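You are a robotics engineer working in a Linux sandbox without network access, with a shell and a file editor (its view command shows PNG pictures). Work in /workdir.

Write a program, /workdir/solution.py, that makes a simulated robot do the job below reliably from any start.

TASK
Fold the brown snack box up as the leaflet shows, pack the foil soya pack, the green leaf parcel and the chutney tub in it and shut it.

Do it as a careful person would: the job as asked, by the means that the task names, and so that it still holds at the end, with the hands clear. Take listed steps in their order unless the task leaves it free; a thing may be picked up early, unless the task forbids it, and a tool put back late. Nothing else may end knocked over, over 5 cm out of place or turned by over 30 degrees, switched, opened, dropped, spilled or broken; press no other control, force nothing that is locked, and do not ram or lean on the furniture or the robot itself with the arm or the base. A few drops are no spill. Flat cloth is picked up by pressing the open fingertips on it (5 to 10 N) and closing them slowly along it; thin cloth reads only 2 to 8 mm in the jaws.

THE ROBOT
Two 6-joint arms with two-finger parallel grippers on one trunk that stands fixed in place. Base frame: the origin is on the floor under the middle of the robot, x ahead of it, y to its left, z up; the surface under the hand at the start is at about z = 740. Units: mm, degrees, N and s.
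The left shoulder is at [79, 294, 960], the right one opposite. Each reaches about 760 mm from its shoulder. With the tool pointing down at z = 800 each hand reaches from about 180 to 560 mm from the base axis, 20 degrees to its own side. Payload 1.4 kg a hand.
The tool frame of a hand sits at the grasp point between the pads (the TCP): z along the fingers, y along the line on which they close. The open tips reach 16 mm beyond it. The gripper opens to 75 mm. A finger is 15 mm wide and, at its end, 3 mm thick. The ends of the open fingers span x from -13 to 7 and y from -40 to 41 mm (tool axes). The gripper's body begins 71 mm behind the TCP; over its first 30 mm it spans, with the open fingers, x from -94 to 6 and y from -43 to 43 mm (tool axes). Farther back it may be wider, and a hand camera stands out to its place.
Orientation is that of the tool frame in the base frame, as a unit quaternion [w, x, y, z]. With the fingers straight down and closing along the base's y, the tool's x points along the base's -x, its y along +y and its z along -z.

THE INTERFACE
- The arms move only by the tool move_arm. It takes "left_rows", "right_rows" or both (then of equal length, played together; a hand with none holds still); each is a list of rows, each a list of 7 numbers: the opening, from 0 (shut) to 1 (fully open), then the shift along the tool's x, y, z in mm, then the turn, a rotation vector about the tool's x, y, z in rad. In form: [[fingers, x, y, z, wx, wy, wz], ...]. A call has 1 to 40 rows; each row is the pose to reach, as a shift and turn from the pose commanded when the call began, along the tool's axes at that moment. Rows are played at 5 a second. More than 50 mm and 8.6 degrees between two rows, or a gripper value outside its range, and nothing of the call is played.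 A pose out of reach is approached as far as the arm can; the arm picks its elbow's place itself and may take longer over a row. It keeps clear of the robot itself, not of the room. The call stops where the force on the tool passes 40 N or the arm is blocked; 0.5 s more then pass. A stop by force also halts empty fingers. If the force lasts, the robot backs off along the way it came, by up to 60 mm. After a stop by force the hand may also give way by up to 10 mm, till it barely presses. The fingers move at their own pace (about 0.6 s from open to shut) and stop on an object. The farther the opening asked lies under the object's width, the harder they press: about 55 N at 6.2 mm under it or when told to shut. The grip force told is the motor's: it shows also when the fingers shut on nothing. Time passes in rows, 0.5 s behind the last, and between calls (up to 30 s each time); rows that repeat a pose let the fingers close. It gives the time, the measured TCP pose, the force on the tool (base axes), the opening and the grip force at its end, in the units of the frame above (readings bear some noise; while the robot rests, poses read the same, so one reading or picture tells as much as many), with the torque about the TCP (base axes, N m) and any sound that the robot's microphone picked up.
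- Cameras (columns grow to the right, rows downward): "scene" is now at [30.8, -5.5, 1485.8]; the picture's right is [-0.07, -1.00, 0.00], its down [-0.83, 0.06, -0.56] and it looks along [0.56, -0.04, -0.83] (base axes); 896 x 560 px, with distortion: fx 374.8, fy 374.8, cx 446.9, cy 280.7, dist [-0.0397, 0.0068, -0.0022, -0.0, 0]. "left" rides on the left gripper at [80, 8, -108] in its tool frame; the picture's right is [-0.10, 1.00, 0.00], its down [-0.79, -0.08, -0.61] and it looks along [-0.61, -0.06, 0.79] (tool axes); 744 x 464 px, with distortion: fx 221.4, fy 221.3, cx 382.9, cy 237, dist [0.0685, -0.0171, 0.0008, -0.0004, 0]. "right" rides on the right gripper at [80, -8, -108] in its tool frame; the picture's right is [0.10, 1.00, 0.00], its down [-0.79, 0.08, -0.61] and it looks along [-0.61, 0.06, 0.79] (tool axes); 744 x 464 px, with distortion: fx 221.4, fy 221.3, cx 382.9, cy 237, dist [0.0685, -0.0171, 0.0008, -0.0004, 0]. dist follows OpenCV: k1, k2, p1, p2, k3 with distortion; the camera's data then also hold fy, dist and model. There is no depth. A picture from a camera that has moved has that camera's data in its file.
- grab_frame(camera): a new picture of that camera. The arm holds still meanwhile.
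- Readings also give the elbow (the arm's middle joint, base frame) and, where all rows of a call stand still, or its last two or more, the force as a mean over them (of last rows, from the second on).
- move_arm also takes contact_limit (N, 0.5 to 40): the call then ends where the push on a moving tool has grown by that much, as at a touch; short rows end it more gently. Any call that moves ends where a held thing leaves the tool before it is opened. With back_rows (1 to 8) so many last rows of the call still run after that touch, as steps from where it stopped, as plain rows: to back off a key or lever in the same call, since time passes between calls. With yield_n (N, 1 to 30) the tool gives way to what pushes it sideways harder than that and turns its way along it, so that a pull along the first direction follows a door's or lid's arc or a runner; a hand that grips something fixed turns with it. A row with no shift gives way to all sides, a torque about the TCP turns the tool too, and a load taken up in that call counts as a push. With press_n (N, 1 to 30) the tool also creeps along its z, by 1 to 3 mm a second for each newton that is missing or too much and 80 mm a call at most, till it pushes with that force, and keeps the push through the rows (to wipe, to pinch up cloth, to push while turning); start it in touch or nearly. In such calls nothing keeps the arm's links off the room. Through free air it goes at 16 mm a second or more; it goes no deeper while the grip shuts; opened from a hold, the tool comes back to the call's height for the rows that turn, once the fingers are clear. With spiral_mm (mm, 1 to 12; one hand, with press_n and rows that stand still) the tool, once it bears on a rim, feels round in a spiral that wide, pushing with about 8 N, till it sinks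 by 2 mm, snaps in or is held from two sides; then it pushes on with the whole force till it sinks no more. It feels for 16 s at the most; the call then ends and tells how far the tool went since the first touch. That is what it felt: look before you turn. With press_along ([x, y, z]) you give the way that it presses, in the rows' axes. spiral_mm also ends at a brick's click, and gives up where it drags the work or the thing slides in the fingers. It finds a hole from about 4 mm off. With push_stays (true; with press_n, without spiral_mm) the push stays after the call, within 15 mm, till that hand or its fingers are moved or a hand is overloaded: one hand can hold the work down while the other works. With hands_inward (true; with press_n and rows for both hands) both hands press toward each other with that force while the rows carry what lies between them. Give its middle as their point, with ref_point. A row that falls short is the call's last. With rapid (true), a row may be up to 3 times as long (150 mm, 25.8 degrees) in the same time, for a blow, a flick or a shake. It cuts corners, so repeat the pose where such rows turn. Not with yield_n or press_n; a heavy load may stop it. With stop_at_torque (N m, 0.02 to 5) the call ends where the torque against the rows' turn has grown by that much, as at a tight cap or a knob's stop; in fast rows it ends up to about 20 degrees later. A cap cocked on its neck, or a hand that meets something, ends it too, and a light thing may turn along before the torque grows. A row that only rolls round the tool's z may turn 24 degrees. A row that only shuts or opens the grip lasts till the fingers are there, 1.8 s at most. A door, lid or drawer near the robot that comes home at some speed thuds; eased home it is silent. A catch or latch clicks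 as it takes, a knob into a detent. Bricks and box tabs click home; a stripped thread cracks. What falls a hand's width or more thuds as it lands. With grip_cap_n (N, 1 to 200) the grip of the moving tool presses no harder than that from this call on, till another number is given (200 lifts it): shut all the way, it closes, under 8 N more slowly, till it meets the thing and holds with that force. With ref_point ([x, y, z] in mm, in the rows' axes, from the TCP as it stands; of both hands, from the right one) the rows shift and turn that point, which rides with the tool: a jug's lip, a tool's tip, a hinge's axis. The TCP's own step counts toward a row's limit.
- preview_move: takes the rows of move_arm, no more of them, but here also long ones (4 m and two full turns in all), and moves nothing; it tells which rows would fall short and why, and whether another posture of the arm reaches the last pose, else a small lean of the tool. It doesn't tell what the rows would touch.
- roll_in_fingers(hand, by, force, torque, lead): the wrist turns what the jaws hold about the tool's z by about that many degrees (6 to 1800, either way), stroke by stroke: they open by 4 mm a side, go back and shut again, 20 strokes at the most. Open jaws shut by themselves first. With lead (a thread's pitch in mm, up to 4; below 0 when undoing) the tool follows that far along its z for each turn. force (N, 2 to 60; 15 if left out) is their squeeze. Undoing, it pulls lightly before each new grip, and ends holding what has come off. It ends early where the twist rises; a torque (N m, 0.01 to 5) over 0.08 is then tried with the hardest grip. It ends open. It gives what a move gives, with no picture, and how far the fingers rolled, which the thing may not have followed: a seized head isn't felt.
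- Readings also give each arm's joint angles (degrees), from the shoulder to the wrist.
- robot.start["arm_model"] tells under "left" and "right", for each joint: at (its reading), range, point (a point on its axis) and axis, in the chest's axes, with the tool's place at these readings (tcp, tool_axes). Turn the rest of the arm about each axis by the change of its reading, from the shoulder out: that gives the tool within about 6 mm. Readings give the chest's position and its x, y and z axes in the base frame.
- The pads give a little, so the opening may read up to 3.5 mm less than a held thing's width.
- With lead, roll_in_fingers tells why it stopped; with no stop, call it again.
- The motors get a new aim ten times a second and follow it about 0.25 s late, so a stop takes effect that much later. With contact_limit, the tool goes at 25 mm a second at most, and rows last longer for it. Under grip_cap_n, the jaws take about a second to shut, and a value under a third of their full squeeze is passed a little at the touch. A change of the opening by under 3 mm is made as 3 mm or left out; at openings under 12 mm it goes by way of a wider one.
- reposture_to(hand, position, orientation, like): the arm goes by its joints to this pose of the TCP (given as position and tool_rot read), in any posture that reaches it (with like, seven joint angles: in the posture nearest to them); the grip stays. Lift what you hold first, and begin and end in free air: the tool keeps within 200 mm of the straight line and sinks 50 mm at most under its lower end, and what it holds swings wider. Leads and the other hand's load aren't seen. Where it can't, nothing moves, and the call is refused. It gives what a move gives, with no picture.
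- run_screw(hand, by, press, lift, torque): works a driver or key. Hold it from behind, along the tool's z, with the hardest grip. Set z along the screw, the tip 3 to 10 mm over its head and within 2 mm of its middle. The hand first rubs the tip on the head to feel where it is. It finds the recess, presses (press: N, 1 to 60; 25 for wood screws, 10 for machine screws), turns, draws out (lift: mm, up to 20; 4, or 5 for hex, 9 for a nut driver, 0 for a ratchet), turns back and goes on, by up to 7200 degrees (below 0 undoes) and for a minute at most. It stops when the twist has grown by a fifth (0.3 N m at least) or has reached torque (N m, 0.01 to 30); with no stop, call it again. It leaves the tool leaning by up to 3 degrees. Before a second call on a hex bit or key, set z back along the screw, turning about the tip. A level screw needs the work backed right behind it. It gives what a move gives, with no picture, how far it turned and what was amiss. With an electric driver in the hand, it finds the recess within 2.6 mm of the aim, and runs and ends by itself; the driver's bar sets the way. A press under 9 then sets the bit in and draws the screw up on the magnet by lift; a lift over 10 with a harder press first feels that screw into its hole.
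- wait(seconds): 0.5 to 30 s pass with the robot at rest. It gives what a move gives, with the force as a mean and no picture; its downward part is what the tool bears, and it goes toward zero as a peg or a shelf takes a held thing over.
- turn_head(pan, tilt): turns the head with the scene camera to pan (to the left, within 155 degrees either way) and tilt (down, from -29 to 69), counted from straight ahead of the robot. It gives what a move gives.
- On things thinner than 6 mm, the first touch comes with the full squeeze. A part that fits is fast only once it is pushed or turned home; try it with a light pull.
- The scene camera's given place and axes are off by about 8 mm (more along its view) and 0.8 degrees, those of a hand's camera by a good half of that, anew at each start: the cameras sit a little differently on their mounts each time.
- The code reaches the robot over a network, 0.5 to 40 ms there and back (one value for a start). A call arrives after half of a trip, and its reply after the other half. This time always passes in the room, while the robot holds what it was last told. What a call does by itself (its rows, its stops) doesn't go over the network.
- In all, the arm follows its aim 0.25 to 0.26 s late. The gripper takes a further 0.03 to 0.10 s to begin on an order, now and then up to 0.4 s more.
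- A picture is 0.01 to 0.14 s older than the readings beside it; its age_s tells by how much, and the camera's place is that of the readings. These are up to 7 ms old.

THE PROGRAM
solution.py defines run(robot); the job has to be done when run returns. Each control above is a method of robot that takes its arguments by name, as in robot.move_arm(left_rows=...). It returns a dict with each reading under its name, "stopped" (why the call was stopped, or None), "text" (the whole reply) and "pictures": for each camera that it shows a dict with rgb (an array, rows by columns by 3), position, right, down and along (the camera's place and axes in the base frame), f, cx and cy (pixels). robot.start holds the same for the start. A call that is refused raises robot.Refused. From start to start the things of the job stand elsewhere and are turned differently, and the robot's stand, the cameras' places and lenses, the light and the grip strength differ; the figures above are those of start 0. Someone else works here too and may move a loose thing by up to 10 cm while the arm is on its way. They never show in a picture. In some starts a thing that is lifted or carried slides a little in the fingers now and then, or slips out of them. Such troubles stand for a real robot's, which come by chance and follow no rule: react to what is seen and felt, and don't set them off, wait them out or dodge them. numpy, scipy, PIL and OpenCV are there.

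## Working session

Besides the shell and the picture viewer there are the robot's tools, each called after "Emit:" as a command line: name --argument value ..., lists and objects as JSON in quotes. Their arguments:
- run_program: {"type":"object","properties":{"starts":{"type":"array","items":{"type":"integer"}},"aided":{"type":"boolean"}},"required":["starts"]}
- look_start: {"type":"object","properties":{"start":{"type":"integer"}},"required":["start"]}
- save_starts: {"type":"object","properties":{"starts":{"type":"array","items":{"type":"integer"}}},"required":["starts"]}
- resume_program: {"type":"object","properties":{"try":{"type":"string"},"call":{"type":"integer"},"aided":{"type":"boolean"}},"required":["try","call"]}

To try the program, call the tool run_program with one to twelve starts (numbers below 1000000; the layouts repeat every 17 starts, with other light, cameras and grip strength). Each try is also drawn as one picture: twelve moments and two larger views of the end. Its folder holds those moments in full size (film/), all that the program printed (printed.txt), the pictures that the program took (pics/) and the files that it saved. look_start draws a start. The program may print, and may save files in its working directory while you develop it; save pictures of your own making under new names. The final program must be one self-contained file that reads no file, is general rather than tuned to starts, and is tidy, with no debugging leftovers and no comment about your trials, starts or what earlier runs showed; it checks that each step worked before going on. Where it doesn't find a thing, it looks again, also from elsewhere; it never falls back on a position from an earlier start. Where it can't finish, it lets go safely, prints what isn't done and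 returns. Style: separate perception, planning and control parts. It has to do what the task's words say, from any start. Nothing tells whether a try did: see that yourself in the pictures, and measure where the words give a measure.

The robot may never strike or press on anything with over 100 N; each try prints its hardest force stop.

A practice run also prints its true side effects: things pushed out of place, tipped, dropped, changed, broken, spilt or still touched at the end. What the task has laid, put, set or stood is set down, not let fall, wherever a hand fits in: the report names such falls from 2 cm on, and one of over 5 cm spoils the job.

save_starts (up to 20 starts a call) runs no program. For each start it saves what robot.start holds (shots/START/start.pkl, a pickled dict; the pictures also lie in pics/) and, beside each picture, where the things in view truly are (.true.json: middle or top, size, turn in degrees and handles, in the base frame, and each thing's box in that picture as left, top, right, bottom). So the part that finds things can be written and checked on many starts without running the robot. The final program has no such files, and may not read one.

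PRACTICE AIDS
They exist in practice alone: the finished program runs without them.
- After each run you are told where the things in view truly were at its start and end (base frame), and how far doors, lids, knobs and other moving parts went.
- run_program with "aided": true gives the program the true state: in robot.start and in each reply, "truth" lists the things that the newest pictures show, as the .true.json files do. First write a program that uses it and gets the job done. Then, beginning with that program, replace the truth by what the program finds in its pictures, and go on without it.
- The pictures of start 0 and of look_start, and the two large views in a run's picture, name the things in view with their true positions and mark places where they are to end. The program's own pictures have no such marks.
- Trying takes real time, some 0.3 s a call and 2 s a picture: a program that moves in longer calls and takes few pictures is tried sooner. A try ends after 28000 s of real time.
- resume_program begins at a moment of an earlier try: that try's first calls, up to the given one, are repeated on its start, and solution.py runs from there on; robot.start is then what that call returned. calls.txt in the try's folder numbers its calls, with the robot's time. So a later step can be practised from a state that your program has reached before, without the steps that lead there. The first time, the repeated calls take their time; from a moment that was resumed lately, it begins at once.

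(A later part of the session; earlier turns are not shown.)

View /tmp/packed.png

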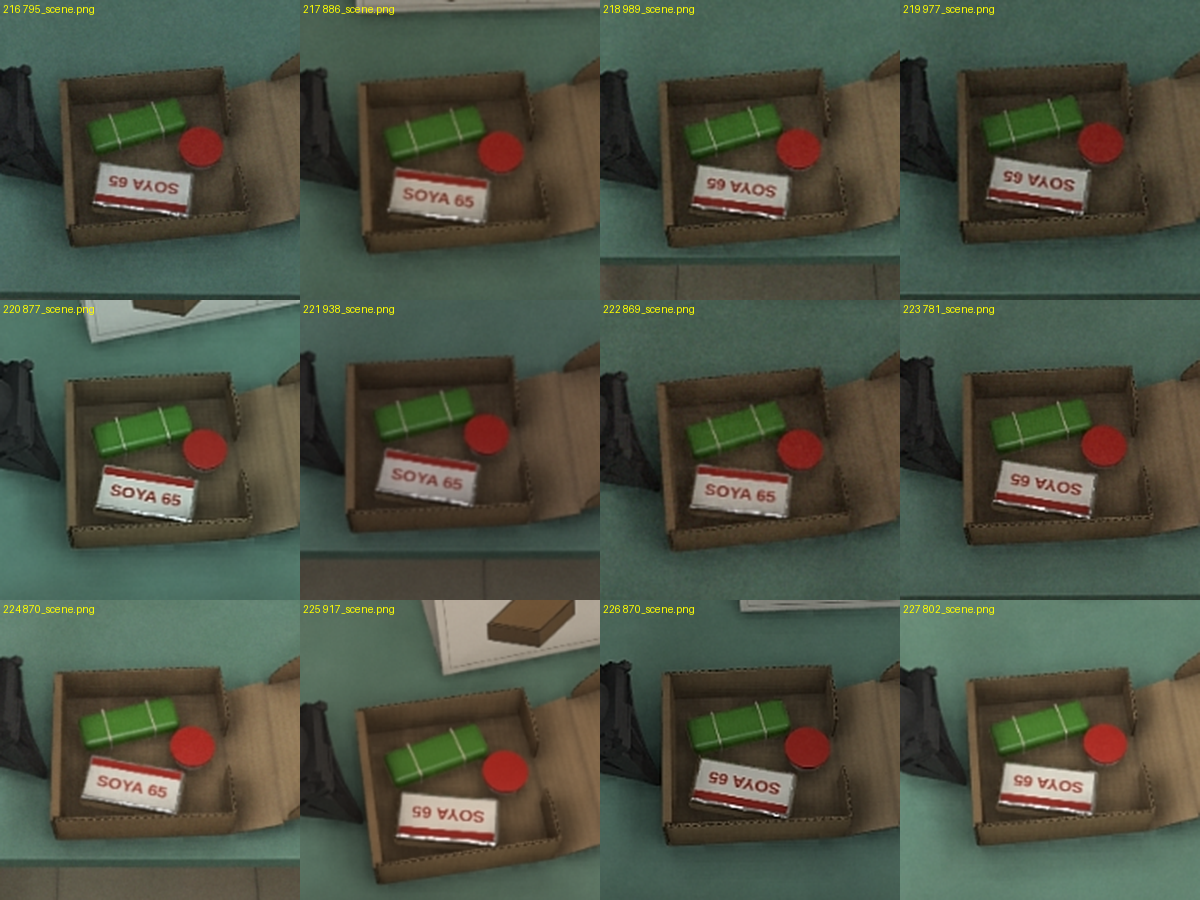

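View /tmp/shut.png

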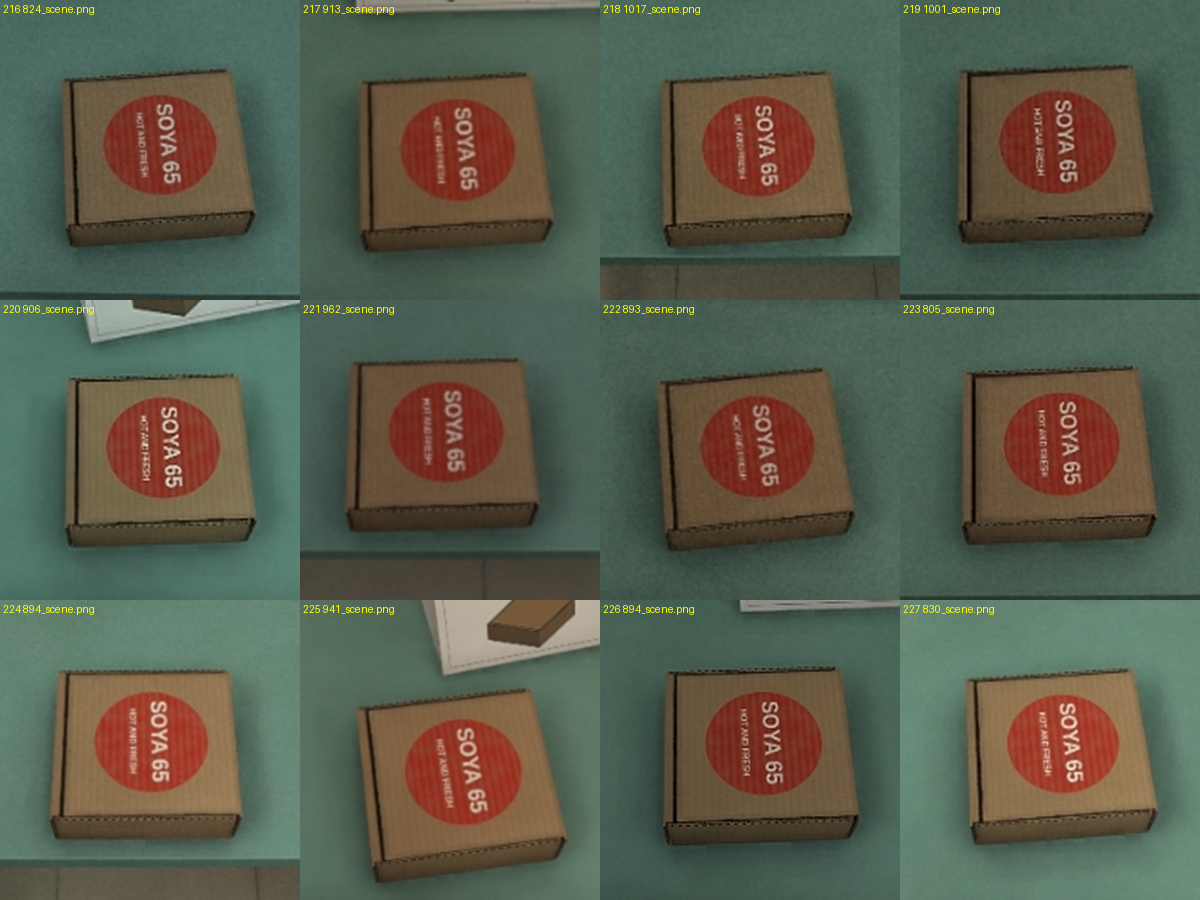

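Emit:
run_program --starts '[213,228,229,230,231,232,233,234,235,236,237,238]'

```text
start 213: the program ran to its end; ended at 1644 s after 941 calls; force stops 0; side effects: none; picture: runs/109_start213/film.png
truly, at the start (base frame, mm): brown snack box middle [362.0, -145.0, 741.0], turned -174.0 degrees; foil soya pack middle [330.0, 157.0, 750.0], turned -90.0 degrees; brown snack box inside top [362.0, -146.0, 743.0], turned -174.0 degrees; green leaf parcel middle [475.0, 150.0, 750.0], turned -145.0 degrees; chutney tub middle [551.0, 35.0, 750.0], turned 130.0 degrees; brown snack box right side middle [249.0, -157.0, 741.0], turned to 0.0 degrees (shut 90.0, open 0.0); brown snack box front wall middle [348.0, -27.0, 741.0], turned to -0.0 degrees (shut 90.0, open 0.0); brown snack box inner wall middle [342.0, 32.0, 741.0], turned to -0.0 degrees (shut 90.0, open 0.0); brown snack box right front ear middle [236.0, -40.0, 741.0], turned to -0.0 degrees (shut 90.0, open 0.0); brown snack box wall top middle [345.0, 3.0, 741.0], turned to -0.0 degrees (shut 90.0, open 0.0); brown snack box left side middle [474.0, -132.0, 741.0], turned to 0.0 degrees (shut 90.0, open 0.0); brown snack box left front ear middle [461.0, -15.0, 741.0], turned to -0.0 degrees (shut 90.0, open 0.0); brown snack box back wall middle [375.0, -262.0, 741.0], turned to -0.0 degrees (shut 90.0, open 0.0); brown snack box right back ear middle [262.0, -274.0, 741.0], turned to 0.0 degrees (shut 90.0, open 0.0); brown snack box left back ear middle [487.0, -249.0, 741.0], turned to 0.0 degrees (shut 90.0, open 0.0); brown snack box lid middle [387.0, -374.0, 741.0], turned to 0.0 degrees (shut 90.0, open 0.0)
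truly, at the end (base frame, mm): brown snack box back wall middle [395.0, -111.0, 768.0], turned to 87.6 degrees (shut 90.0, open 0.0); cup rack middle [315.0, 785.0, 748.0], turned -90.0 degrees; brown snack box wall top middle [389.0, 70.0, 794.0], turned to 91.5 degrees (shut 90.0, open 0.0); brown snack box front wall middle [389.0, 73.0, 768.0], turned to 89.5 degrees (shut 90.0, open 0.0); brown snack box inner wall middle [389.0, 66.0, 768.0], turned to 87.8 degrees (shut 90.0, open 0.0); brown snack box lid flap middle [389.0, 62.0, 771.0], turned to 86.9 degrees (shut 90.0, open 0.0)
truly, parts that move: brown snack box right side turns from 90 (shut) to 0 (open) degrees: 0 at the start, 0 to 154 on the way, 89.4 at the end; brown snack box front wall turns from 90 (shut) to 0 (open) degrees: -0 at the start, -0.3 to 90.4 on the way, 89.5 at the end; brown snack box inner wall turns from 90 (shut) to 0 (open) degrees: -0 at the start, -0 to 111.7 on the way, 87.8 at the end; brown snack box right front ear turns from 90 (shut) to 0 (open) degrees: -0 at the start, -51.3 to 162.6 on the way, 89.6 at the end; brown snack box wall top turns from 90 (shut) to 0 (open) degrees: -0 at the start, -0.1 to 96 on the way, 91.5 at the end; brown snack box left side turns from 90 (shut) to 0 (open) degrees: 0 at the start, 0 to 149.9 on the way, 89.6 at the end; brown snack box left front ear turns from 90 (shut) to 0 (open) degrees: -0 at the start, -35.4 to 157.1 on the way, 89.6 at the end; brown snack box back wall turns from 90 (shut) to 0 (open) degrees: -0 at the start, -1.4 to 90.5 on the way, 87.6 at the end
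The box is folded, packed and shut.

start 228: the program ran to its end; ended at 1503 s after 780 calls; force stops 0; side effects: none; picture: runs/109_start228/film.png
truly, at the start (base frame, mm): brown snack box middle [342.0, -2.0, 741.0], turned -165.0 degrees; foil soya pack middle [311.0, 342.0, 750.0], turned -113.0 degrees; brown snack box inside top [343.0, -4.0, 743.0], turned -165.0 degrees; green leaf parcel middle [491.0, 335.0, 750.0], turned 63.0 degrees; chutney tub middle [460.0, 206.0, 750.0], turned -74.0 degrees; brown snack box right side middle [233.0, -32.0, 741.0], turned to 0.0 degrees (shut 90.0, open 0.0); brown snack box right front ear middle [203.0, 82.0, 741.0], turned to -0.0 degrees (shut 90.0, open 0.0); brown snack box right back ear middle [264.0, -145.0, 741.0], turned to 0.0 degrees (shut 90.0, open 0.0); brown snack box front wall middle [311.0, 112.0, 741.0], turned to -0.0 degrees (shut 90.0, open 0.0); brown snack box inner wall middle [296.0, 169.0, 741.0], turned to -0.0 degrees (shut 90.0, open 0.0); brown snack box back wall middle [373.0, -116.0, 741.0], turned to -0.0 degrees (shut 90.0, open 0.0); brown snack box wall top middle [304.0, 141.0, 741.0], turned to -0.0 degrees (shut 90.0, open 0.0); brown snack box left side middle [452.0, 27.0, 741.0], turned to 0.0 degrees (shut 90.0, open 0.0); brown snack box left front ear middle [421.0, 141.0, 741.0], turned to -0.0 degrees (shut 90.0, open 0.0); brown snack box left back ear middle [482.0, -86.0, 741.0], turned to 0.0 degrees (shut 90.0, open 0.0); brown snack box right lid wing middle [305.0, -256.0, 741.0], turned to 0.0 degrees (shut 90.0, open 0.0)
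truly, at the end (base frame, mm): brown snack box back wall middle [395.0, -126.0, 768.0], turned to 87.7 degrees (shut 90.0, open 0.0); brown snack box wall top middle [396.0, 55.0, 794.0], turned to 91.4 degrees (shut 90.0, open 0.0); brown snack box front wall middle [396.0, 58.0, 768.0], turned to 89.5 degrees (shut 90.0, open 0.0); brown snack box inner wall middle [396.0, 51.0, 768.0], turned to 87.8 degrees (shut 90.0, open 0.0)
truly, parts that move: brown snack box right side turns from 90 (shut) to 0 (open) degrees: 0 at the start, 0 to 157.8 on the way, 89.6 at the end; brown snack box right front ear turns from 90 (shut) to 0 (open) degrees: -0 at the start, -63.5 to 162 on the way, 89.6 at the end; brown snack box right back ear turns from 90 (shut) to 0 (open) degrees: 0 at the start, -63.9 to 161 on the way, 89.6 at the end; brown snack box front wall turns from 90 (shut) to 0 (open) degrees: -0 at the start, -1.1 to 90.4 on the way, 89.5 at the end; brown snack box inner wall turns from 90 (shut) to 0 (open) degrees: -0 at the start, -0 to 108 on the way, 87.8 at the end; brown snack box back wall turns from 90 (shut) to 0 (open) degrees: -0 at the start, -1.3 to 90.5 on the way, 87.7 at the end; brown snack box wall top turns from 90 (shut) to 0 (open) degrees: -0 at the start, -0.1 to 92.5 on the way, 91.4 at the end; brown snack box left side turns from 90 (shut) to 0 (open) degrees: 0 at the start, 0 to 153.9 on the way, 90.1 at the end
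The box is folded, packed and shut.

start 229: the program ran to its end; ended at 755 s after 460 calls; force stops 0; side effects: none; picture: runs/109_start229/film.png
truly, at the start (base frame, mm): brown snack box middle [531.0, -222.0, 741.0], turned 171.0 degrees; foil soya pack middle [488.0, 217.0, 750.0], turned 140.0 degrees; brown snack box inside top [531.0, -224.0, 743.0], turned 171.0 degrees; green leaf parcel middle [473.0, 99.0, 750.0], turned 20.0 degrees; chutney tub middle [680.0, 16.0, 750.0], turned -6.0 degrees; brown snack box right side middle [419.0, -205.0, 741.0], turned to 0.0 degrees (shut 90.0, open 0.0); brown snack box right front ear middle [438.0, -89.0, 741.0], turned to -0.0 degrees (shut 90.0, open 0.0); brown snack box right back ear middle [401.0, -321.0, 741.0], turned to 0.0 degrees (shut 90.0, open 0.0); brown snack box inner wall middle [559.0, -47.0, 741.0], turned to -0.0 degrees (shut 90.0, open 0.0); brown snack box wall top middle [554.0, -76.0, 741.0], turned to -0.0 degrees (shut 90.0, open 0.0); brown snack box front wall middle [549.0, -106.0, 741.0], turned to -0.0 degrees (shut 90.0, open 0.0); brown snack box back wall middle [513.0, -339.0, 741.0], turned to -0.0 degrees (shut 90.0, open 0.0); brown snack box right lid wing middle [393.0, -438.0, 741.0], turned to 0.0 degrees (shut 90.0, open 0.0); brown snack box lid middle [495.0, -451.0, 741.0], turned to 0.0 degrees (shut 90.0, open 0.0); brown snack box left side middle [643.0, -240.0, 741.0], turned to 0.0 degrees (shut 90.0, open 0.0); brown snack box left front ear middle [661.0, -124.0, 741.0], turned to -0.0 degrees (shut 90.0, open 0.0)
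truly, at the end (base frame, mm): brown snack box middle [430.0, -112.0, 742.0], turned 168.0 degrees; foil soya pack middle [482.0, 274.0, 750.0], turned -180.0 degrees; brown snack box inside top [430.0, -113.0, 743.0], turned 168.0 degrees; green leaf parcel middle [359.0, 244.0, 750.0], turned -37.0 degrees; chutney tub middle [472.0, 209.0, 750.0], turned 61.0 degrees; brown snack box right lid wing middle [282.0, -321.0, 742.0], turned to 0.0 degrees (shut 90.0, open 0.0); brown snack box lid flap middle [362.0, -444.0, 742.0], turned to 0.0 degrees (shut 90.0, open 0.0); brown snack box lid middle [384.0, -338.0, 742.0], turned to -0.0 degrees (shut 90.0, open 0.0); brown snack box right back ear middle [299.0, -205.0, 755.0], turned to 0.1 degrees (shut 90.0, open 0.0); brown snack box left lid wing middle [484.0, -362.0, 742.0], turned to 0.0 degrees (shut 90.0, open 0.0); brown snack box back wall middle [406.0, -227.0, 742.0], turned to 0.0 degrees (shut 90.0, open 0.0); brown snack box left back ear middle [517.0, -249.0, 742.0], turned to 0.0 degrees (shut 90.0, open 0.0); brown snack box right side middle [322.0, -90.0, 755.0], turned to 29.3 degrees (shut 90.0, open 0.0); cup rack middle [415.0, 785.0, 748.0], turned -90.0 degrees
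truly, parts that move: brown snack box right side turns from 90 (shut) to 0 (open) degrees: 0 at the start, 0 to 60.7 on the way, 29.3 at the end; brown snack box right front ear turns from 90 (shut) to 0 (open) degrees: -0 at the start, -0 to -0 on the way, 0 at the end; brown snack box right back ear turns from 90 (shut) to 0 (open) degrees: 0 at the start, 0 to 0.1 on the way, 0.1 at the end; brown snack box inner wall turns from 90 (shut) to 0 (open) degrees: -0 at the start, -0 to -0 on the way, -0 at the end; brown snack box wall top turns from 90 (shut) to 0 (open) degrees: -0 at the start, -0 to -0 on the way, -0 at the end; brown snack box front wall turns from 90 (shut) to 0 (open) degrees: -0 at the start, -0 to 0.1 on the way, 0 at the end; brown snack box back wall turns from 90 (shut) to 0 (open) degrees: -0 at the start, -0 to -0 on the way, 0 at the end; brown snack box right lid wing turns from 90 (shut) to 0 (open) degrees: 0 at the start, 0 to 0 on the way, 0 at the end
Stopped: the right side does not stay up. Not done: raising the sides, folding the ears in, locking the front wall, raising the back wall, folding the lid's wings and flap, packing, shutting the lid.

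start 230: the program ran to its end; ended at 1716 s after 942 calls; force stops 0; side effects: none; picture: runs/109_start230/film.png
truly, at the start (base frame, mm): brown snack box middle [361.0, -145.0, 741.0], turned -174.0 degrees; foil soya pack middle [330.0, 156.0, 750.0], turned -90.0 degrees; brown snack box inside top [362.0, -146.0, 743.0], turned -174.0 degrees; green leaf parcel middle [475.0, 150.0, 750.0], turned -145.0 degrees; chutney tub middle [551.0, 35.0, 750.0], turned 130.0 degrees; brown snack box inner wall middle [342.0, 32.0, 741.0], turned to -0.0 degrees (shut 90.0, open 0.0); brown snack box wall top middle [345.0, 3.0, 741.0], turned to -0.0 degrees (shut 90.0, open 0.0); brown snack box front wall middle [348.0, -27.0, 741.0], turned to -0.0 degrees (shut 90.0, open 0.0); brown snack box right side middle [249.0, -157.0, 741.0], turned to 0.0 degrees (shut 90.0, open 0.0); brown snack box right front ear middle [236.0, -40.0, 741.0], turned to -0.0 degrees (shut 90.0, open 0.0); brown snack box left front ear middle [461.0, -15.0, 741.0], turned to -0.0 degrees (shut 90.0, open 0.0); brown snack box back wall middle [375.0, -262.0, 741.0], turned to -0.0 degrees (shut 90.0, open 0.0); brown snack box right back ear middle [262.0, -274.0, 741.0], turned to 0.0 degrees (shut 90.0, open 0.0); brown snack box left side middle [474.0, -132.0, 741.0], turned to 0.0 degrees (shut 90.0, open 0.0); brown snack box left back ear middle [487.0, -249.0, 741.0], turned to 0.0 degrees (shut 90.0, open 0.0); brown snack box lid middle [387.0, -375.0, 741.0], turned to 0.0 degrees (shut 90.0, open 0.0)
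truly, at the end (base frame, mm): brown snack box back wall middle [388.0, -124.0, 768.0], turned to 87.7 degrees (shut 90.0, open 0.0); cup rack middle [315.0, 785.0, 748.0], turned -90.0 degrees; brown snack box wall top middle [376.0, 57.0, 794.0], turned to 92.2 degrees (shut 90.0, open 0.0); brown snack box front wall middle [375.0, 60.0, 768.0], turned to 89.5 degrees (shut 90.0, open 0.0); brown snack box right lid wing middle [300.0, -41.0, 773.0], turned to 91.0 degrees (shut 90.0, open 0.0)
truly, parts that move: brown snack box inner wall turns from 90 (shut) to 0 (open) degrees: -0 at the start, -0 to 106.9 on the way, 87 at the end; brown snack box wall top turns from 90 (shut) to 0 (open) degrees: -0 at the start, -0.1 to 94.1 on the way, 92.2 at the end; brown snack box front wall turns from 90 (shut) to 0 (open) degrees: -0 at the start, -1.9 to 90.4 on the way, 89.5 at the end; brown snack box right side turns from 90 (shut) to 0 (open) degrees: 0 at the start, 0 to 158.8 on the way, 89.5 at the end; brown snack box right front ear turns from 90 (shut) to 0 (open) degrees: -0 at the start, -66.8 to 160.9 on the way, 89.6 at the end; brown snack box left front ear turns from 90 (shut) to 0 (open) degrees: -0 at the start, -47.3 to 152.9 on the way, 89.6 at the end; brown snack box back wall turns from 90 (shut) to 0 (open) degrees: -0 at the start, -2.3 to 90.5 on the way, 87.7 at the end; brown snack box right back ear turns from 90 (shut) to 0 (open) degrees: 0 at the start, -67.1 to 162.6 on the way, 89.5 at the end
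The box is folded, packed and shut.

start 231: the program ran to its end; ended at 1632 s after 887 calls; force stops 0; side effects: none; picture: runs/109_start231/film.png
truly, at the start (base frame, mm): brown snack box middle [379.0, -263.0, 741.0], turned -179.0 degrees; foil soya pack middle [356.0, 47.0, 750.0], turned -158.0 degrees; brown snack box inside top [379.0, -264.0, 743.0], turned -179.0 degrees; green leaf parcel middle [647.0, 34.0, 750.0], turned 179.0 degrees; chutney tub middle [605.0, -125.0, 750.0], turned -160.0 degrees; brown snack box back wall middle [381.0, -381.0, 741.0], turned to -0.0 degrees (shut 90.0, open 0.0); brown snack box right side middle [266.0, -265.0, 741.0], turned to -0.0 degrees (shut 90.0, open 0.0); brown snack box right back ear middle [268.0, -382.0, 741.0], turned to 0.0 degrees (shut 90.0, open 0.0); brown snack box left side middle [492.0, -260.0, 741.0], turned to 0.0 degrees (shut 90.0, open 0.0); brown snack box left back ear middle [494.0, -378.0, 741.0], turned to 0.0 degrees (shut 90.0, open 0.0); brown snack box front wall middle [376.0, -144.0, 741.0], turned to -0.0 degrees (shut 90.0, open 0.0); brown snack box lid middle [383.0, -494.0, 741.0], turned to 0.0 degrees (shut 90.0, open 0.0); brown snack box right front ear middle [263.0, -147.0, 741.0], turned to -0.0 degrees (shut 90.0, open 0.0); brown snack box wall top middle [376.0, -114.0, 741.0], turned to -0.0 degrees (shut 90.0, open 0.0); brown snack box right lid wing middle [281.0, -499.0, 741.0], turned to 0.0 degrees (shut 90.0, open 0.0); brown snack box left front ear middle [489.0, -143.0, 741.0], turned to -0.0 degrees (shut 90.0, open 0.0)
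truly, at the end (base frame, mm): cup rack middle [365.0, 735.0, 748.0], turned -90.0 degrees; brown snack box back wall middle [407.0, -118.0, 768.0], turned to 87.7 degrees (shut 90.0, open 0.0); brown snack box wall top middle [401.0, 64.0, 794.0], turned to 93.0 degrees (shut 90.0, open 0.0); brown snack box front wall middle [400.0, 67.0, 768.0], turned to 89.5 degrees (shut 90.0, open 0.0); brown snack box inner wall middle [401.0, 60.0, 768.0], turned to 86.3 degrees (shut 90.0, open 0.0); brown snack box lid flap middle [401.0, 55.0, 766.0], turned to 85.3 degrees (shut 90.0, open 0.0)
truly, parts that move: brown snack box back wall turns from 90 (shut) to 0 (open) degrees: -0 at the start, -1.4 to 90.5 on the way, 87.7 at the end; brown snack box right side turns from 90 (shut) to 0 (open) degrees: -0 at the start, -0 to 158.1 on the way, 89.6 at the end; brown snack box right back ear turns from 90 (shut) to 0 (open) degrees: 0 at the start, -64.8 to 161.9 on the way, 89.5 at the end; brown snack box left side turns from 90 (shut) to 0 (open) degrees: 0 at the start, 0 to 156.7 on the way, 89.8 at the end; brown snack box left back ear turns from 90 (shut) to 0 (open) degrees: 0 at the start, -60.6 to 157.1 on the way, 89.5 at the end; brown snack box front wall turns from 90 (shut) to 0 (open) degrees: -0 at the start, -1 to 90.4 on the way, 89.5 at the end; brown snack box lid turns from 90 (shut) to 0 (open) degrees: 0 at the start, -3.3 to 94.5 on the way, 94.4 at the end; brown snack box right front ear turns from 90 (shut) to 0 (open) degrees: -0 at the start, -64.4 to 162.2 on the way, 89.6 at the end
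The box is folded, packed and shut.

start 232: the program ran to its end; ended at 1754 s after 959 calls; force stops 1, the hardest at 40 N; side effects: none; picture: runs/109_start232/film.png
truly, at the start (base frame, mm): brown snack box middle [463.0, -282.0, 741.0], turned -161.0 degrees; foil soya pack middle [497.0, 146.0, 750.0], turned -157.0 degrees; brown snack box inside top [464.0, -284.0, 743.0], turned -161.0 degrees; green leaf parcel middle [654.0, -138.0, 750.0], turned 119.0 degrees; chutney tub middle [614.0, 34.0, 750.0], turned -17.0 degrees; brown snack box right front ear middle [318.0, -209.0, 741.0], turned to -0.0 degrees (shut 90.0, open 0.0); brown snack box right side middle [356.0, -320.0, 741.0], turned to 0.0 degrees (shut 90.0, open 0.0); brown snack box front wall middle [424.0, -171.0, 741.0], turned to -0.0 degrees (shut 90.0, open 0.0); brown snack box wall top middle [414.0, -142.0, 741.0], turned to -0.0 degrees (shut 90.0, open 0.0); brown snack box inner wall middle [404.0, -115.0, 741.0], turned to -0.0 degrees (shut 90.0, open 0.0); brown snack box right back ear middle [396.0, -431.0, 741.0], turned to 0.0 degrees (shut 90.0, open 0.0); brown snack box back wall middle [502.0, -394.0, 741.0], turned to -0.0 degrees (shut 90.0, open 0.0); brown snack box left front ear middle [531.0, -134.0, 741.0], turned to -0.0 degrees (shut 90.0, open 0.0); brown snack box left side middle [570.0, -245.0, 741.0], turned to 0.0 degrees (shut 90.0, open 0.0); brown snack box left back ear middle [609.0, -356.0, 741.0], turned to 0.0 degrees (shut 90.0, open 0.0); brown snack box right lid wing middle [444.0, -538.0, 741.0], turned to 0.0 degrees (shut 90.0, open 0.0)
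truly, at the end (base frame, mm): cup rack middle [415.0, 735.0, 748.0], turned -90.0 degrees; brown snack box back wall middle [409.0, -111.0, 768.0], turned to 87.6 degrees (shut 90.0, open 0.0); brown snack box wall top middle [404.0, 70.0, 794.0], turned to 91.8 degrees (shut 90.0, open 0.0); brown snack box front wall middle [404.0, 73.0, 768.0], turned to 89.5 degrees (shut 90.0, open 0.0); brown snack box inner wall middle [404.0, 66.0, 768.0], turned to 87.4 degrees (shut 90.0, open 0.0); brown snack box lid flap middle [404.0, 62.0, 771.0], turned to 86.8 degrees (shut 90.0, open 0.0)
truly, parts that move: brown snack box right front ear turns from 90 (shut) to 0 (open) degrees: -0 at the start, -70.9 to 162.3 on the way, 89.6 at the end; brown snack box right side turns from 90 (shut) to 0 (open) degrees: 0 at the start, 0 to 160.1 on the way, 89.4 at the end; brown snack box front wall turns from 90 (shut) to 0 (open) degrees: -0 at the start, -0.2 to 90.4 on the way, 89.5 at the end; brown snack box wall top turns from 90 (shut) to 0 (open) degrees: -0 at the start, -0.2 to 97.2 on the way, 91.8 at the end; brown snack box inner wall turns from 90 (shut) to 0 (open) degrees: -0 at the start, -0 to 106.6 on the way, 87.4 at the end; brown snack box right back ear turns from 90 (shut) to 0 (open) degrees: 0 at the start, -71.3 to 162.1 on the way, 89.5 at the end; brown snack box back wall turns from 90 (shut) to 0 (open) degrees: -0 at the start, -2.2 to 90.5 on the way, 87.6 at the end; brown snack box left front ear turns from 90 (shut) to 0 (open) degrees: -0 at the start, -48.5 to 159.8 on the way, 89.6 at the end
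The box is folded, packed and shut.

start 233: the program ran to its end; ended at 1460 s after 791 calls; force stops 0; side effects: none; picture: runs/109_start233/film.png
truly, at the start (base frame, mm): brown snack box middle [428.0, -80.0, 741.0], turned -160.0 degrees; foil soya pack middle [350.0, 213.0, 750.0], turned 130.0 degrees; brown snack box inside top [429.0, -82.0, 743.0], turned -160.0 degrees; green leaf parcel middle [532.0, 286.0, 750.0], turned 82.0 degrees; chutney tub middle [564.0, 158.0, 750.0], turned -69.0 degrees; brown snack box right front ear middle [281.0, -9.0, 741.0], turned to -0.0 degrees (shut 90.0, open 0.0); brown snack box right side middle [322.0, -119.0, 741.0], turned to 0.0 degrees (shut 90.0, open 0.0); brown snack box inner wall middle [366.0, 86.0, 741.0], turned to -0.0 degrees (shut 90.0, open 0.0); brown snack box wall top middle [377.0, 59.0, 741.0], turned to -0.0 degrees (shut 90.0, open 0.0); brown snack box front wall middle [387.0, 31.0, 741.0], turned to -0.0 degrees (shut 90.0, open 0.0); brown snack box left front ear middle [493.0, 69.0, 741.0], turned to -0.0 degrees (shut 90.0, open 0.0); brown snack box right back ear middle [363.0, -230.0, 741.0], turned to 0.0 degrees (shut 90.0, open 0.0); brown snack box back wall middle [469.0, -191.0, 741.0], turned to -0.0 degrees (shut 90.0, open 0.0); brown snack box left side middle [534.0, -41.0, 741.0], turned to 0.0 degrees (shut 90.0, open 0.0); brown snack box right lid wing middle [413.0, -336.0, 741.0], turned to 0.0 degrees (shut 90.0, open 0.0); brown snack box left back ear middle [575.0, -151.0, 741.0], turned to 0.0 degrees (shut 90.0, open 0.0)
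truly, at the end (base frame, mm): brown snack box back wall middle [394.0, -110.0, 768.0], turned to 87.7 degrees (shut 90.0, open 0.0); brown snack box wall top middle [379.0, 70.0, 795.0], turned to 87.3 degrees (shut 90.0, open 0.0); brown snack box front wall middle [378.0, 73.0, 768.0], turned to 89.5 degrees (shut 90.0, open 0.0); brown snack box inner wall middle [379.0, 66.0, 769.0], turned to 91.9 degrees (shut 90.0, open 0.0); brown snack box lid flap middle [379.0, 62.0, 769.0], turned to 86.5 degrees (shut 90.0, open 0.0)
truly, parts that move: brown snack box right front ear turns from 90 (shut) to 0 (open) degrees: -0 at the start, -58.5 to 163 on the way, 89.6 at the end; brown snack box right side turns from 90 (shut) to 0 (open) degrees: 0 at the start, 0 to 156.2 on the way, 89.5 at the end; brown snack box inner wall turns from 90 (shut) to 0 (open) degrees: -0 at the start, -0 to 105.8 on the way, 91.9 at the end; brown snack box wall top turns from 90 (shut) to 0 (open) degrees: -0 at the start, -0.1 to 90.4 on the way, 87.3 at the end; brown snack box front wall turns from 90 (shut) to 0 (open) degrees: -0 at the start, -0.6 to 90.4 on the way, 89.5 at the end; brown snack box left front ear turns from 90 (shut) to 0 (open) degrees: -0 at the start, -46.4 to 157.8 on the way, 89.6 at the end; brown snack box right back ear turns from 90 (shut) to 0 (open) degrees: 0 at the start, -58.9 to 161.9 on the way, 89.6 at the end; brown snack box back wall turns from 90 (shut) to 0 (open) degrees: -0 at the start, -2 to 90.5 on the way, 87.7 at the end
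The box is folded, packed and shut.

start 234: the program ran to its end; ended at 1554 s after 849 calls; force stops 0; side effects: none; picture: runs/109_start234/film.png
truly, at the start (base frame, mm): brown snack box middle [336.0, -7.0, 741.0], turned 178.0 degrees; foil soya pack middle [253.0, 271.0, 750.0], turned -18.0 degrees; brown snack box inside top [336.0, -8.0, 743.0], turned 178.0 degrees; green leaf parcel middle [529.0, 103.0, 750.0], turned 127.0 degrees; chutney tub middle [552.0, -9.0, 750.0], turned -69.0 degrees; brown snack box back wall middle [332.0, -125.0, 741.0], turned to -0.0 degrees (shut 90.0, open 0.0); brown snack box right back ear middle [219.0, -120.0, 741.0], turned to 0.0 degrees (shut 90.0, open 0.0); brown snack box left back ear middle [445.0, -128.0, 741.0], turned to 0.0 degrees (shut 90.0, open 0.0); brown snack box right side middle [223.0, -3.0, 741.0], turned to 0.0 degrees (shut 90.0, open 0.0); brown snack box left side middle [449.0, -10.0, 741.0], turned to 0.0 degrees (shut 90.0, open 0.0); brown snack box lid middle [328.0, -238.0, 741.0], turned to 0.0 degrees (shut 90.0, open 0.0); brown snack box right lid wing middle [225.0, -238.0, 741.0], turned to 0.0 degrees (shut 90.0, open 0.0); brown snack box inner wall middle [341.0, 171.0, 741.0], turned to -0.0 degrees (shut 90.0, open 0.0); brown snack box left lid wing middle [431.0, -245.0, 741.0], turned to 0.0 degrees (shut 90.0, open 0.0); brown snack box wall top middle [340.0, 142.0, 741.0], turned to -0.0 degrees (shut 90.0, open 0.0); brown snack box front wall middle [340.0, 112.0, 741.0], turned to -0.0 degrees (shut 90.0, open 0.0)
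truly, at the end (base frame, mm): brown snack box back wall middle [396.0, -110.0, 768.0], turned to 87.7 degrees (shut 90.0, open 0.0); brown snack box wall top middle [379.0, 70.0, 794.0], turned to 93.3 degrees (shut 90.0, open 0.0); brown snack box front wall middle [379.0, 74.0, 768.0], turned to 89.5 degrees (shut 90.0, open 0.0); brown snack box inner wall middle [379.0, 67.0, 768.0], turned to 85.9 degrees (shut 90.0, open 0.0); brown snack box lid flap middle [380.0, 62.0, 768.0], turned to 86.0 degrees (shut 90.0, open 0.0)
truly, parts that move: brown snack box back wall turns from 90 (shut) to 0 (open) degrees: -0 at the start, -1 to 90.5 on the way, 87.7 at the end; brown snack box right back ear turns from 90 (shut) to 0 (open) degrees: 0 at the start, -38.5 to 163.2 on the way, 89.5 at the end; brown snack box left back ear turns from 90 (shut) to 0 (open) degrees: 0 at the start, -57.5 to 155 on the way, 89.5 at the end; brown snack box right side turns from 90 (shut) to 0 (open) degrees: 0 at the start, 0 to 150.5 on the way, 89.6 at the end; brown snack box left side turns from 90 (shut) to 0 (open) degrees: 0 at the start, 0 to 155.8 on the way, 89.6 at the end; brown snack box lid turns from 90 (shut) to 0 (open) degrees: 0 at the start, -3.3 to 93.8 on the way, 93.8 at the end; brown snack box right lid wing turns from 90 (shut) to 0 (open) degrees: 0 at the start, 0 to 152.1 on the way, 90.5 at the end; brown snack box inner wall turns from 90 (shut) to 0 (open) degrees: -0 at the start, -0.1 to 106.7 on the way, 85.9 at the end
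The box is folded, packed and shut.

start 235: the program ran to its end; ended at 1737 s after 937 calls; force stops 0; side effects: none; picture: runs/109_start235/film.png
truly, at the start (base frame, mm): brown snack box middle [436.0, -66.0, 741.0], turned -179.0 degrees; foil soya pack middle [714.0, 96.0, 750.0], turned -94.0 degrees; brown snack box inside top [436.0, -67.0, 743.0], turned -179.0 degrees; green leaf parcel middle [485.0, 243.0, 750.0], turned -139.0 degrees; chutney tub middle [588.0, 93.0, 750.0], turned -145.0 degrees; brown snack box right side middle [323.0, -68.0, 741.0], turned to 0.0 degrees (shut 90.0, open 0.0); brown snack box right back ear middle [326.0, -186.0, 741.0], turned to 0.0 degrees (shut 90.0, open 0.0); brown snack box right front ear middle [320.0, 49.0, 741.0], turned to -0.0 degrees (shut 90.0, open 0.0); brown snack box inner wall middle [432.0, 112.0, 741.0], turned to -0.0 degrees (shut 90.0, open 0.0); brown snack box wall top middle [432.0, 83.0, 741.0], turned to -0.0 degrees (shut 90.0, open 0.0); brown snack box back wall middle [439.0, -184.0, 741.0], turned to -0.0 degrees (shut 90.0, open 0.0); brown snack box front wall middle [433.0, 53.0, 741.0], turned to -0.0 degrees (shut 90.0, open 0.0); brown snack box right lid wing middle [340.0, -303.0, 741.0], turned to 0.0 degrees (shut 90.0, open 0.0); brown snack box lid middle [442.0, -297.0, 741.0], turned to 0.0 degrees (shut 90.0, open 0.0); brown snack box left side middle [549.0, -63.0, 741.0], turned to 0.0 degrees (shut 90.0, open 0.0); brown snack box left front ear middle [546.0, 55.0, 741.0], turned to -0.0 degrees (shut 90.0, open 0.0)
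truly, at the end (base frame, mm): brown snack box back wall middle [399.0, -121.0, 768.0], turned to 87.7 degrees (shut 90.0, open 0.0); brown snack box wall top middle [386.0, 59.0, 795.0], turned to 90.5 degrees (shut 90.0, open 0.0); brown snack box front wall middle [386.0, 63.0, 768.0], turned to 89.5 degrees (shut 90.0, open 0.0); brown snack box inner wall middle [387.0, 56.0, 768.0], turned to 88.7 degrees (shut 90.0, open 0.0); cup rack middle [415.0, 785.0, 748.0], turned -90.0 degrees; brown snack box lid flap middle [387.0, 51.0, 770.0], turned to 86.7 degrees (shut 90.0, open 0.0)
truly, parts that move: brown snack box right side turns from 90 (shut) to 0 (open) degrees: 0 at the start, 0 to 152.9 on the way, 89.4 at the end; brown snack box right back ear turns from 90 (shut) to 0 (open) degrees: 0 at the start, -47.6 to 162.3 on the way, 89.5 at the end; brown snack box right front ear turns from 90 (shut) to 0 (open) degrees: -0 at the start, -47.2 to 162 on the way, 89.6 at the end; brown snack box inner wall turns from 90 (shut) to 0 (open) degrees: -0 at the start, -0 to 105.2 on the way, 88.7 at the end; brown snack box wall top turns from 90 (shut) to 0 (open) degrees: -0 at the start, -0 to 93.4 on the way, 90.5 at the end; brown snack box back wall turns from 90 (shut) to 0 (open) degrees: -0 at the start, -2.2 to 90.5 on the way, 87.7 at the end; brown snack box front wall turns from 90 (shut) to 0 (open) degrees: -0 at the start, -0.9 to 90.4 on the way, 89.5 at the end; brown snack box right lid wing turns from 90 (shut) to 0 (open) degrees: 0 at the start, 0 to 151.9 on the way, 90.5 at the end
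The box is folded, packed and shut.

start 236: the program ran to its end; ended at 1632 s after 875 calls; force stops 0; side effects: none; picture: runs/109_start236/film.png
truly, at the start (base frame, mm): brown snack box middle [455.0, -123.0, 741.0], turned -146.0 degrees; foil soya pack middle [505.0, 159.0, 750.0], turned -148.0 degrees; brown snack box inside top [456.0, -124.0, 743.0], turned -146.0 degrees; green leaf parcel middle [645.0, 75.0, 750.0], turned -101.0 degrees; chutney tub middle [329.0, 118.0, 750.0], turned 82.0 degrees; brown snack box right side middle [361.0, -186.0, 741.0], turned to 0.0 degrees (shut 90.0, open 0.0); brown snack box right front ear middle [296.0, -88.0, 741.0], turned to -0.0 degrees (shut 90.0, open 0.0); brown snack box front wall middle [390.0, -24.0, 741.0], turned to -0.0 degrees (shut 90.0, open 0.0); brown snack box right back ear middle [427.0, -283.0, 741.0], turned to 0.0 degrees (shut 90.0, open 0.0); brown snack box wall top middle [373.0, 0.0, 741.0], turned to -0.0 degrees (shut 90.0, open 0.0); brown snack box back wall middle [521.0, -221.0, 741.0], turned to -0.0 degrees (shut 90.0, open 0.0); brown snack box inner wall middle [357.0, 25.0, 741.0], turned to -0.0 degrees (shut 90.0, open 0.0); brown snack box left side middle [549.0, -60.0, 741.0], turned to 0.0 degrees (shut 90.0, open 0.0); brown snack box left front ear middle [484.0, 38.0, 741.0], turned to -0.0 degrees (shut 90.0, open 0.0); brown snack box left back ear middle [615.0, -158.0, 741.0], turned to 0.0 degrees (shut 90.0, open 0.0); brown snack box right lid wing middle [500.0, -375.0, 741.0], turned to 0.0 degrees (shut 90.0, open 0.0)
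truly, at the end (base frame, mm): brown snack box back wall middle [378.0, -114.0, 768.0], turned to 87.7 degrees (shut 90.0, open 0.0); brown snack box wall top middle [362.0, 66.0, 795.0], turned to 90.4 degrees (shut 90.0, open 0.0); brown snack box front wall middle [362.0, 70.0, 768.0], turned to 89.5 degrees (shut 90.0, open 0.0); brown snack box inner wall middle [362.0, 63.0, 768.0], turned to 88.8 degrees (shut 90.0, open 0.0); brown snack box lid flap middle [363.0, 58.0, 769.0], turned to 86.2 degrees (shut 90.0, open 0.0)
truly, parts that move: brown snack box right side turns from 90 (shut) to 0 (open) degrees: 0 at the start, 0 to 159.4 on the way, 89.5 at the end; brown snack box right front ear turns from 90 (shut) to 0 (open) degrees: -0 at the start, -68.8 to 162.1 on the way, 89.6 at the end; brown snack box front wall turns from 90 (shut) to 0 (open) degrees: -0 at the start, -1.3 to 90.5 on the way, 89.5 at the end; brown snack box right back ear turns from 90 (shut) to 0 (open) degrees: 0 at the start, -69.2 to 163 on the way, 89.5 at the end; brown snack box wall top turns from 90 (shut) to 0 (open) degrees: -0 at the start, -0.1 to 95.5 on the way, 90.4 at the end; brown snack box back wall turns from 90 (shut) to 0 (open) degrees: -0 at the start, -2 to 90.5 on the way, 87.7 at the end; brown snack box inner wall turns from 90 (shut) to 0 (open) degrees: -0 at the start, -0 to 111.1 on the way, 88.8 at the end; brown snack box left side turns from 90 (shut) to 0 (open) degrees: 0 at the start, 0 to 154.6 on the way, 89.5 at the end
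The box is folded, packed and shut.

start 237: the program ran to its end; ended at 1518 s after 819 calls; force stops 0; side effects: none; picture: runs/109_start237/film.png
truly, at the start (base frame, mm): brown snack box middle [333.0, -147.0, 741.0], turned -175.0 degrees; foil soya pack middle [468.0, 297.0, 750.0], turned -61.0 degrees; brown snack box inside top [333.0, -149.0, 743.0], turned -175.0 degrees; green leaf parcel middle [433.0, 158.0, 750.0], turned -174.0 degrees; chutney tub middle [271.0, 195.0, 750.0], turned -94.0 degrees; brown snack box right front ear middle [211.0, -39.0, 741.0], turned to -0.0 degrees (shut 90.0, open 0.0); brown snack box front wall middle [323.0, -29.0, 741.0], turned to -0.0 degrees (shut 90.0, open 0.0); brown snack box right side middle [220.0, -156.0, 741.0], turned to 0.0 degrees (shut 90.0, open 0.0); brown snack box wall top middle [321.0, 1.0, 741.0], turned to -0.0 degrees (shut 90.0, open 0.0); brown snack box inner wall middle [319.0, 30.0, 741.0], turned to 0.0 degrees (shut 90.0, open 0.0); brown snack box left front ear middle [436.0, -21.0, 741.0], turned to -0.0 degrees (shut 90.0, open 0.0); brown snack box left side middle [446.0, -138.0, 741.0], turned to 0.0 degrees (shut 90.0, open 0.0); brown snack box right back ear middle [230.0, -273.0, 741.0], turned to 0.0 degrees (shut 90.0, open 0.0); brown snack box back wall middle [342.0, -265.0, 741.0], turned to -0.0 degrees (shut 90.0, open 0.0); brown snack box left back ear middle [455.0, -255.0, 741.0], turned to 0.0 degrees (shut 90.0, open 0.0); brown snack box right lid wing middle [249.0, -389.0, 741.0], turned to 0.0 degrees (shut 90.0, open 0.0)
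truly, at the end (base frame, mm): brown snack box back wall middle [384.0, -91.0, 768.0], turned to 87.7 degrees (shut 90.0, open 0.0); brown snack box wall top middle [376.0, 90.0, 794.0], turned to 90.8 degrees (shut 90.0, open 0.0); brown snack box front wall middle [376.0, 93.0, 768.0], turned to 89.5 degrees (shut 90.0, open 0.0); brown snack box inner wall middle [376.0, 86.0, 768.0], turned to 88.4 degrees (shut 90.0, open 0.0); brown snack box lid flap middle [376.0, 82.0, 770.0], turned to 86.7 degrees (shut 90.0, open 0.0)
truly, parts that move: brown snack box right front ear turns from 90 (shut) to 0 (open) degrees: -0 at the start, -60.4 to 162.1 on the way, 89.6 at the end; brown snack box front wall turns from 90 (shut) to 0 (open) degrees: -0 at the start, -1 to 90.4 on the way, 89.5 at the end; brown snack box right side turns from 90 (shut) to 0 (open) degrees: 0 at the start, 0 to 156.8 on the way, 89.4 at the end; brown snack box wall top turns from 90 (shut) to 0 (open) degrees: -0 at the start, -0.1 to 96.2 on the way, 90.8 at the end; brown snack box inner wall turns from 90 (shut) to 0 (open) degrees: 0 at the start, 0 to 111.3 on the way, 88.4 at the end; brown snack box left front ear turns from 90 (shut) to 0 (open) degrees: -0 at the start, -71.4 to 154 on the way, 89.6 at the end; brown snack box left side turns from 90 (shut) to 0 (open) degrees: 0 at the start, 0 to 160.3 on the way, 89.9 at the end; brown snack box right back ear turns from 90 (shut) to 0 (open) degrees: 0 at the start, -60.8 to 161.7 on the way, 89.5 at the end
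The box is folded, packed and shut.

start 238: the program ran to its end; ended at 1844 s after 993 calls; force stops 0; side effects: none; picture: runs/109_start238/film.png
truly, at the start (base frame, mm): brown snack box middle [456.0, -72.0, 741.0], turned -165.0 degrees; foil soya pack middle [407.0, 190.0, 750.0], turned 29.0 degrees; brown snack box inside top [456.0, -74.0, 743.0], turned -165.0 degrees; green leaf parcel middle [540.0, 312.0, 750.0], turned 55.0 degrees; chutney tub middle [661.0, 146.0, 750.0], turned -19.0 degrees; brown snack box right side middle [346.0, -102.0, 741.0], turned to 0.0 degrees (shut 90.0, open 0.0); brown snack box right front ear middle [316.0, 11.0, 741.0], turned to -0.0 degrees (shut 90.0, open 0.0); brown snack box right back ear middle [378.0, -215.0, 741.0], turned to 0.0 degrees (shut 90.0, open 0.0); brown snack box front wall middle [425.0, 42.0, 741.0], turned to -0.0 degrees (shut 90.0, open 0.0); brown snack box wall top middle [417.0, 71.0, 741.0], turned to -0.0 degrees (shut 90.0, open 0.0); brown snack box back wall middle [487.0, -186.0, 741.0], turned to -0.0 degrees (shut 90.0, open 0.0); brown snack box inner wall middle [409.0, 99.0, 741.0], turned to -0.0 degrees (shut 90.0, open 0.0); brown snack box right lid wing middle [418.0, -326.0, 741.0], turned to 0.0 degrees (shut 90.0, open 0.0); brown snack box left side middle [565.0, -43.0, 741.0], turned to 0.0 degrees (shut 90.0, open 0.0); brown snack box left front ear middle [534.0, 71.0, 741.0], turned to -0.0 degrees (shut 90.0, open 0.0); brown snack box lid middle [516.0, -295.0, 741.0], turned to 0.0 degrees (shut 90.0, open 0.0)
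truly, at the end (base frame, mm): brown snack box back wall middle [405.0, -126.0, 768.0], turned to 87.7 degrees (shut 90.0, open 0.0); brown snack box wall top middle [400.0, 55.0, 795.0], turned to 90.3 degrees (shut 90.0, open 0.0); brown snack box front wall middle [400.0, 59.0, 768.0], turned to 89.5 degrees (shut 90.0, open 0.0); brown snack box inner wall middle [400.0, 51.0, 768.0], turned to 89.0 degrees (shut 90.0, open 0.0); brown snack box lid flap middle [400.0, 47.0, 766.0], turned to 85.3 degrees (shut 90.0, open 0.0)
truly, parts that move: brown snack box right side turns from 90 (shut) to 0 (open) degrees: 0 at the start, 0 to 143.3 on the way, 89.6 at the end; brown snack box right front ear turns from 90 (shut) to 0 (open) degrees: -0 at the start, -16.9 to 162.4 on the way, 89.6 at the end; brown snack box right back ear turns from 90 (shut) to 0 (open) degrees: 0 at the start, -16.9 to 162.6 on the way, 89.6 at the end; brown snack box front wall turns from 90 (shut) to 0 (open) degrees: -0 at the start, -1.4 to 90.4 on the way, 89.5 at the end; brown snack box wall top turns from 90 (shut) to 0 (open) degrees: -0 at the start, -0.1 to 96.8 on the way, 90.3 at the end; brown snack box back wall turns from 90 (shut) to 0 (open) degrees: -0 at the start, -2.2 to 90.5 on the way, 87.7 at the end; brown snack box inner wall turns from 90 (shut) to 0 (open) degrees: -0 at the start, -0 to 108.2 on the way, 89 at the end; brown snack box right lid wing turns from 90 (shut) to 0 (open) degrees: 0 at the start, 0 to 152.7 on the way, 90.9 at the end
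The box is folded, packed and shut.
```

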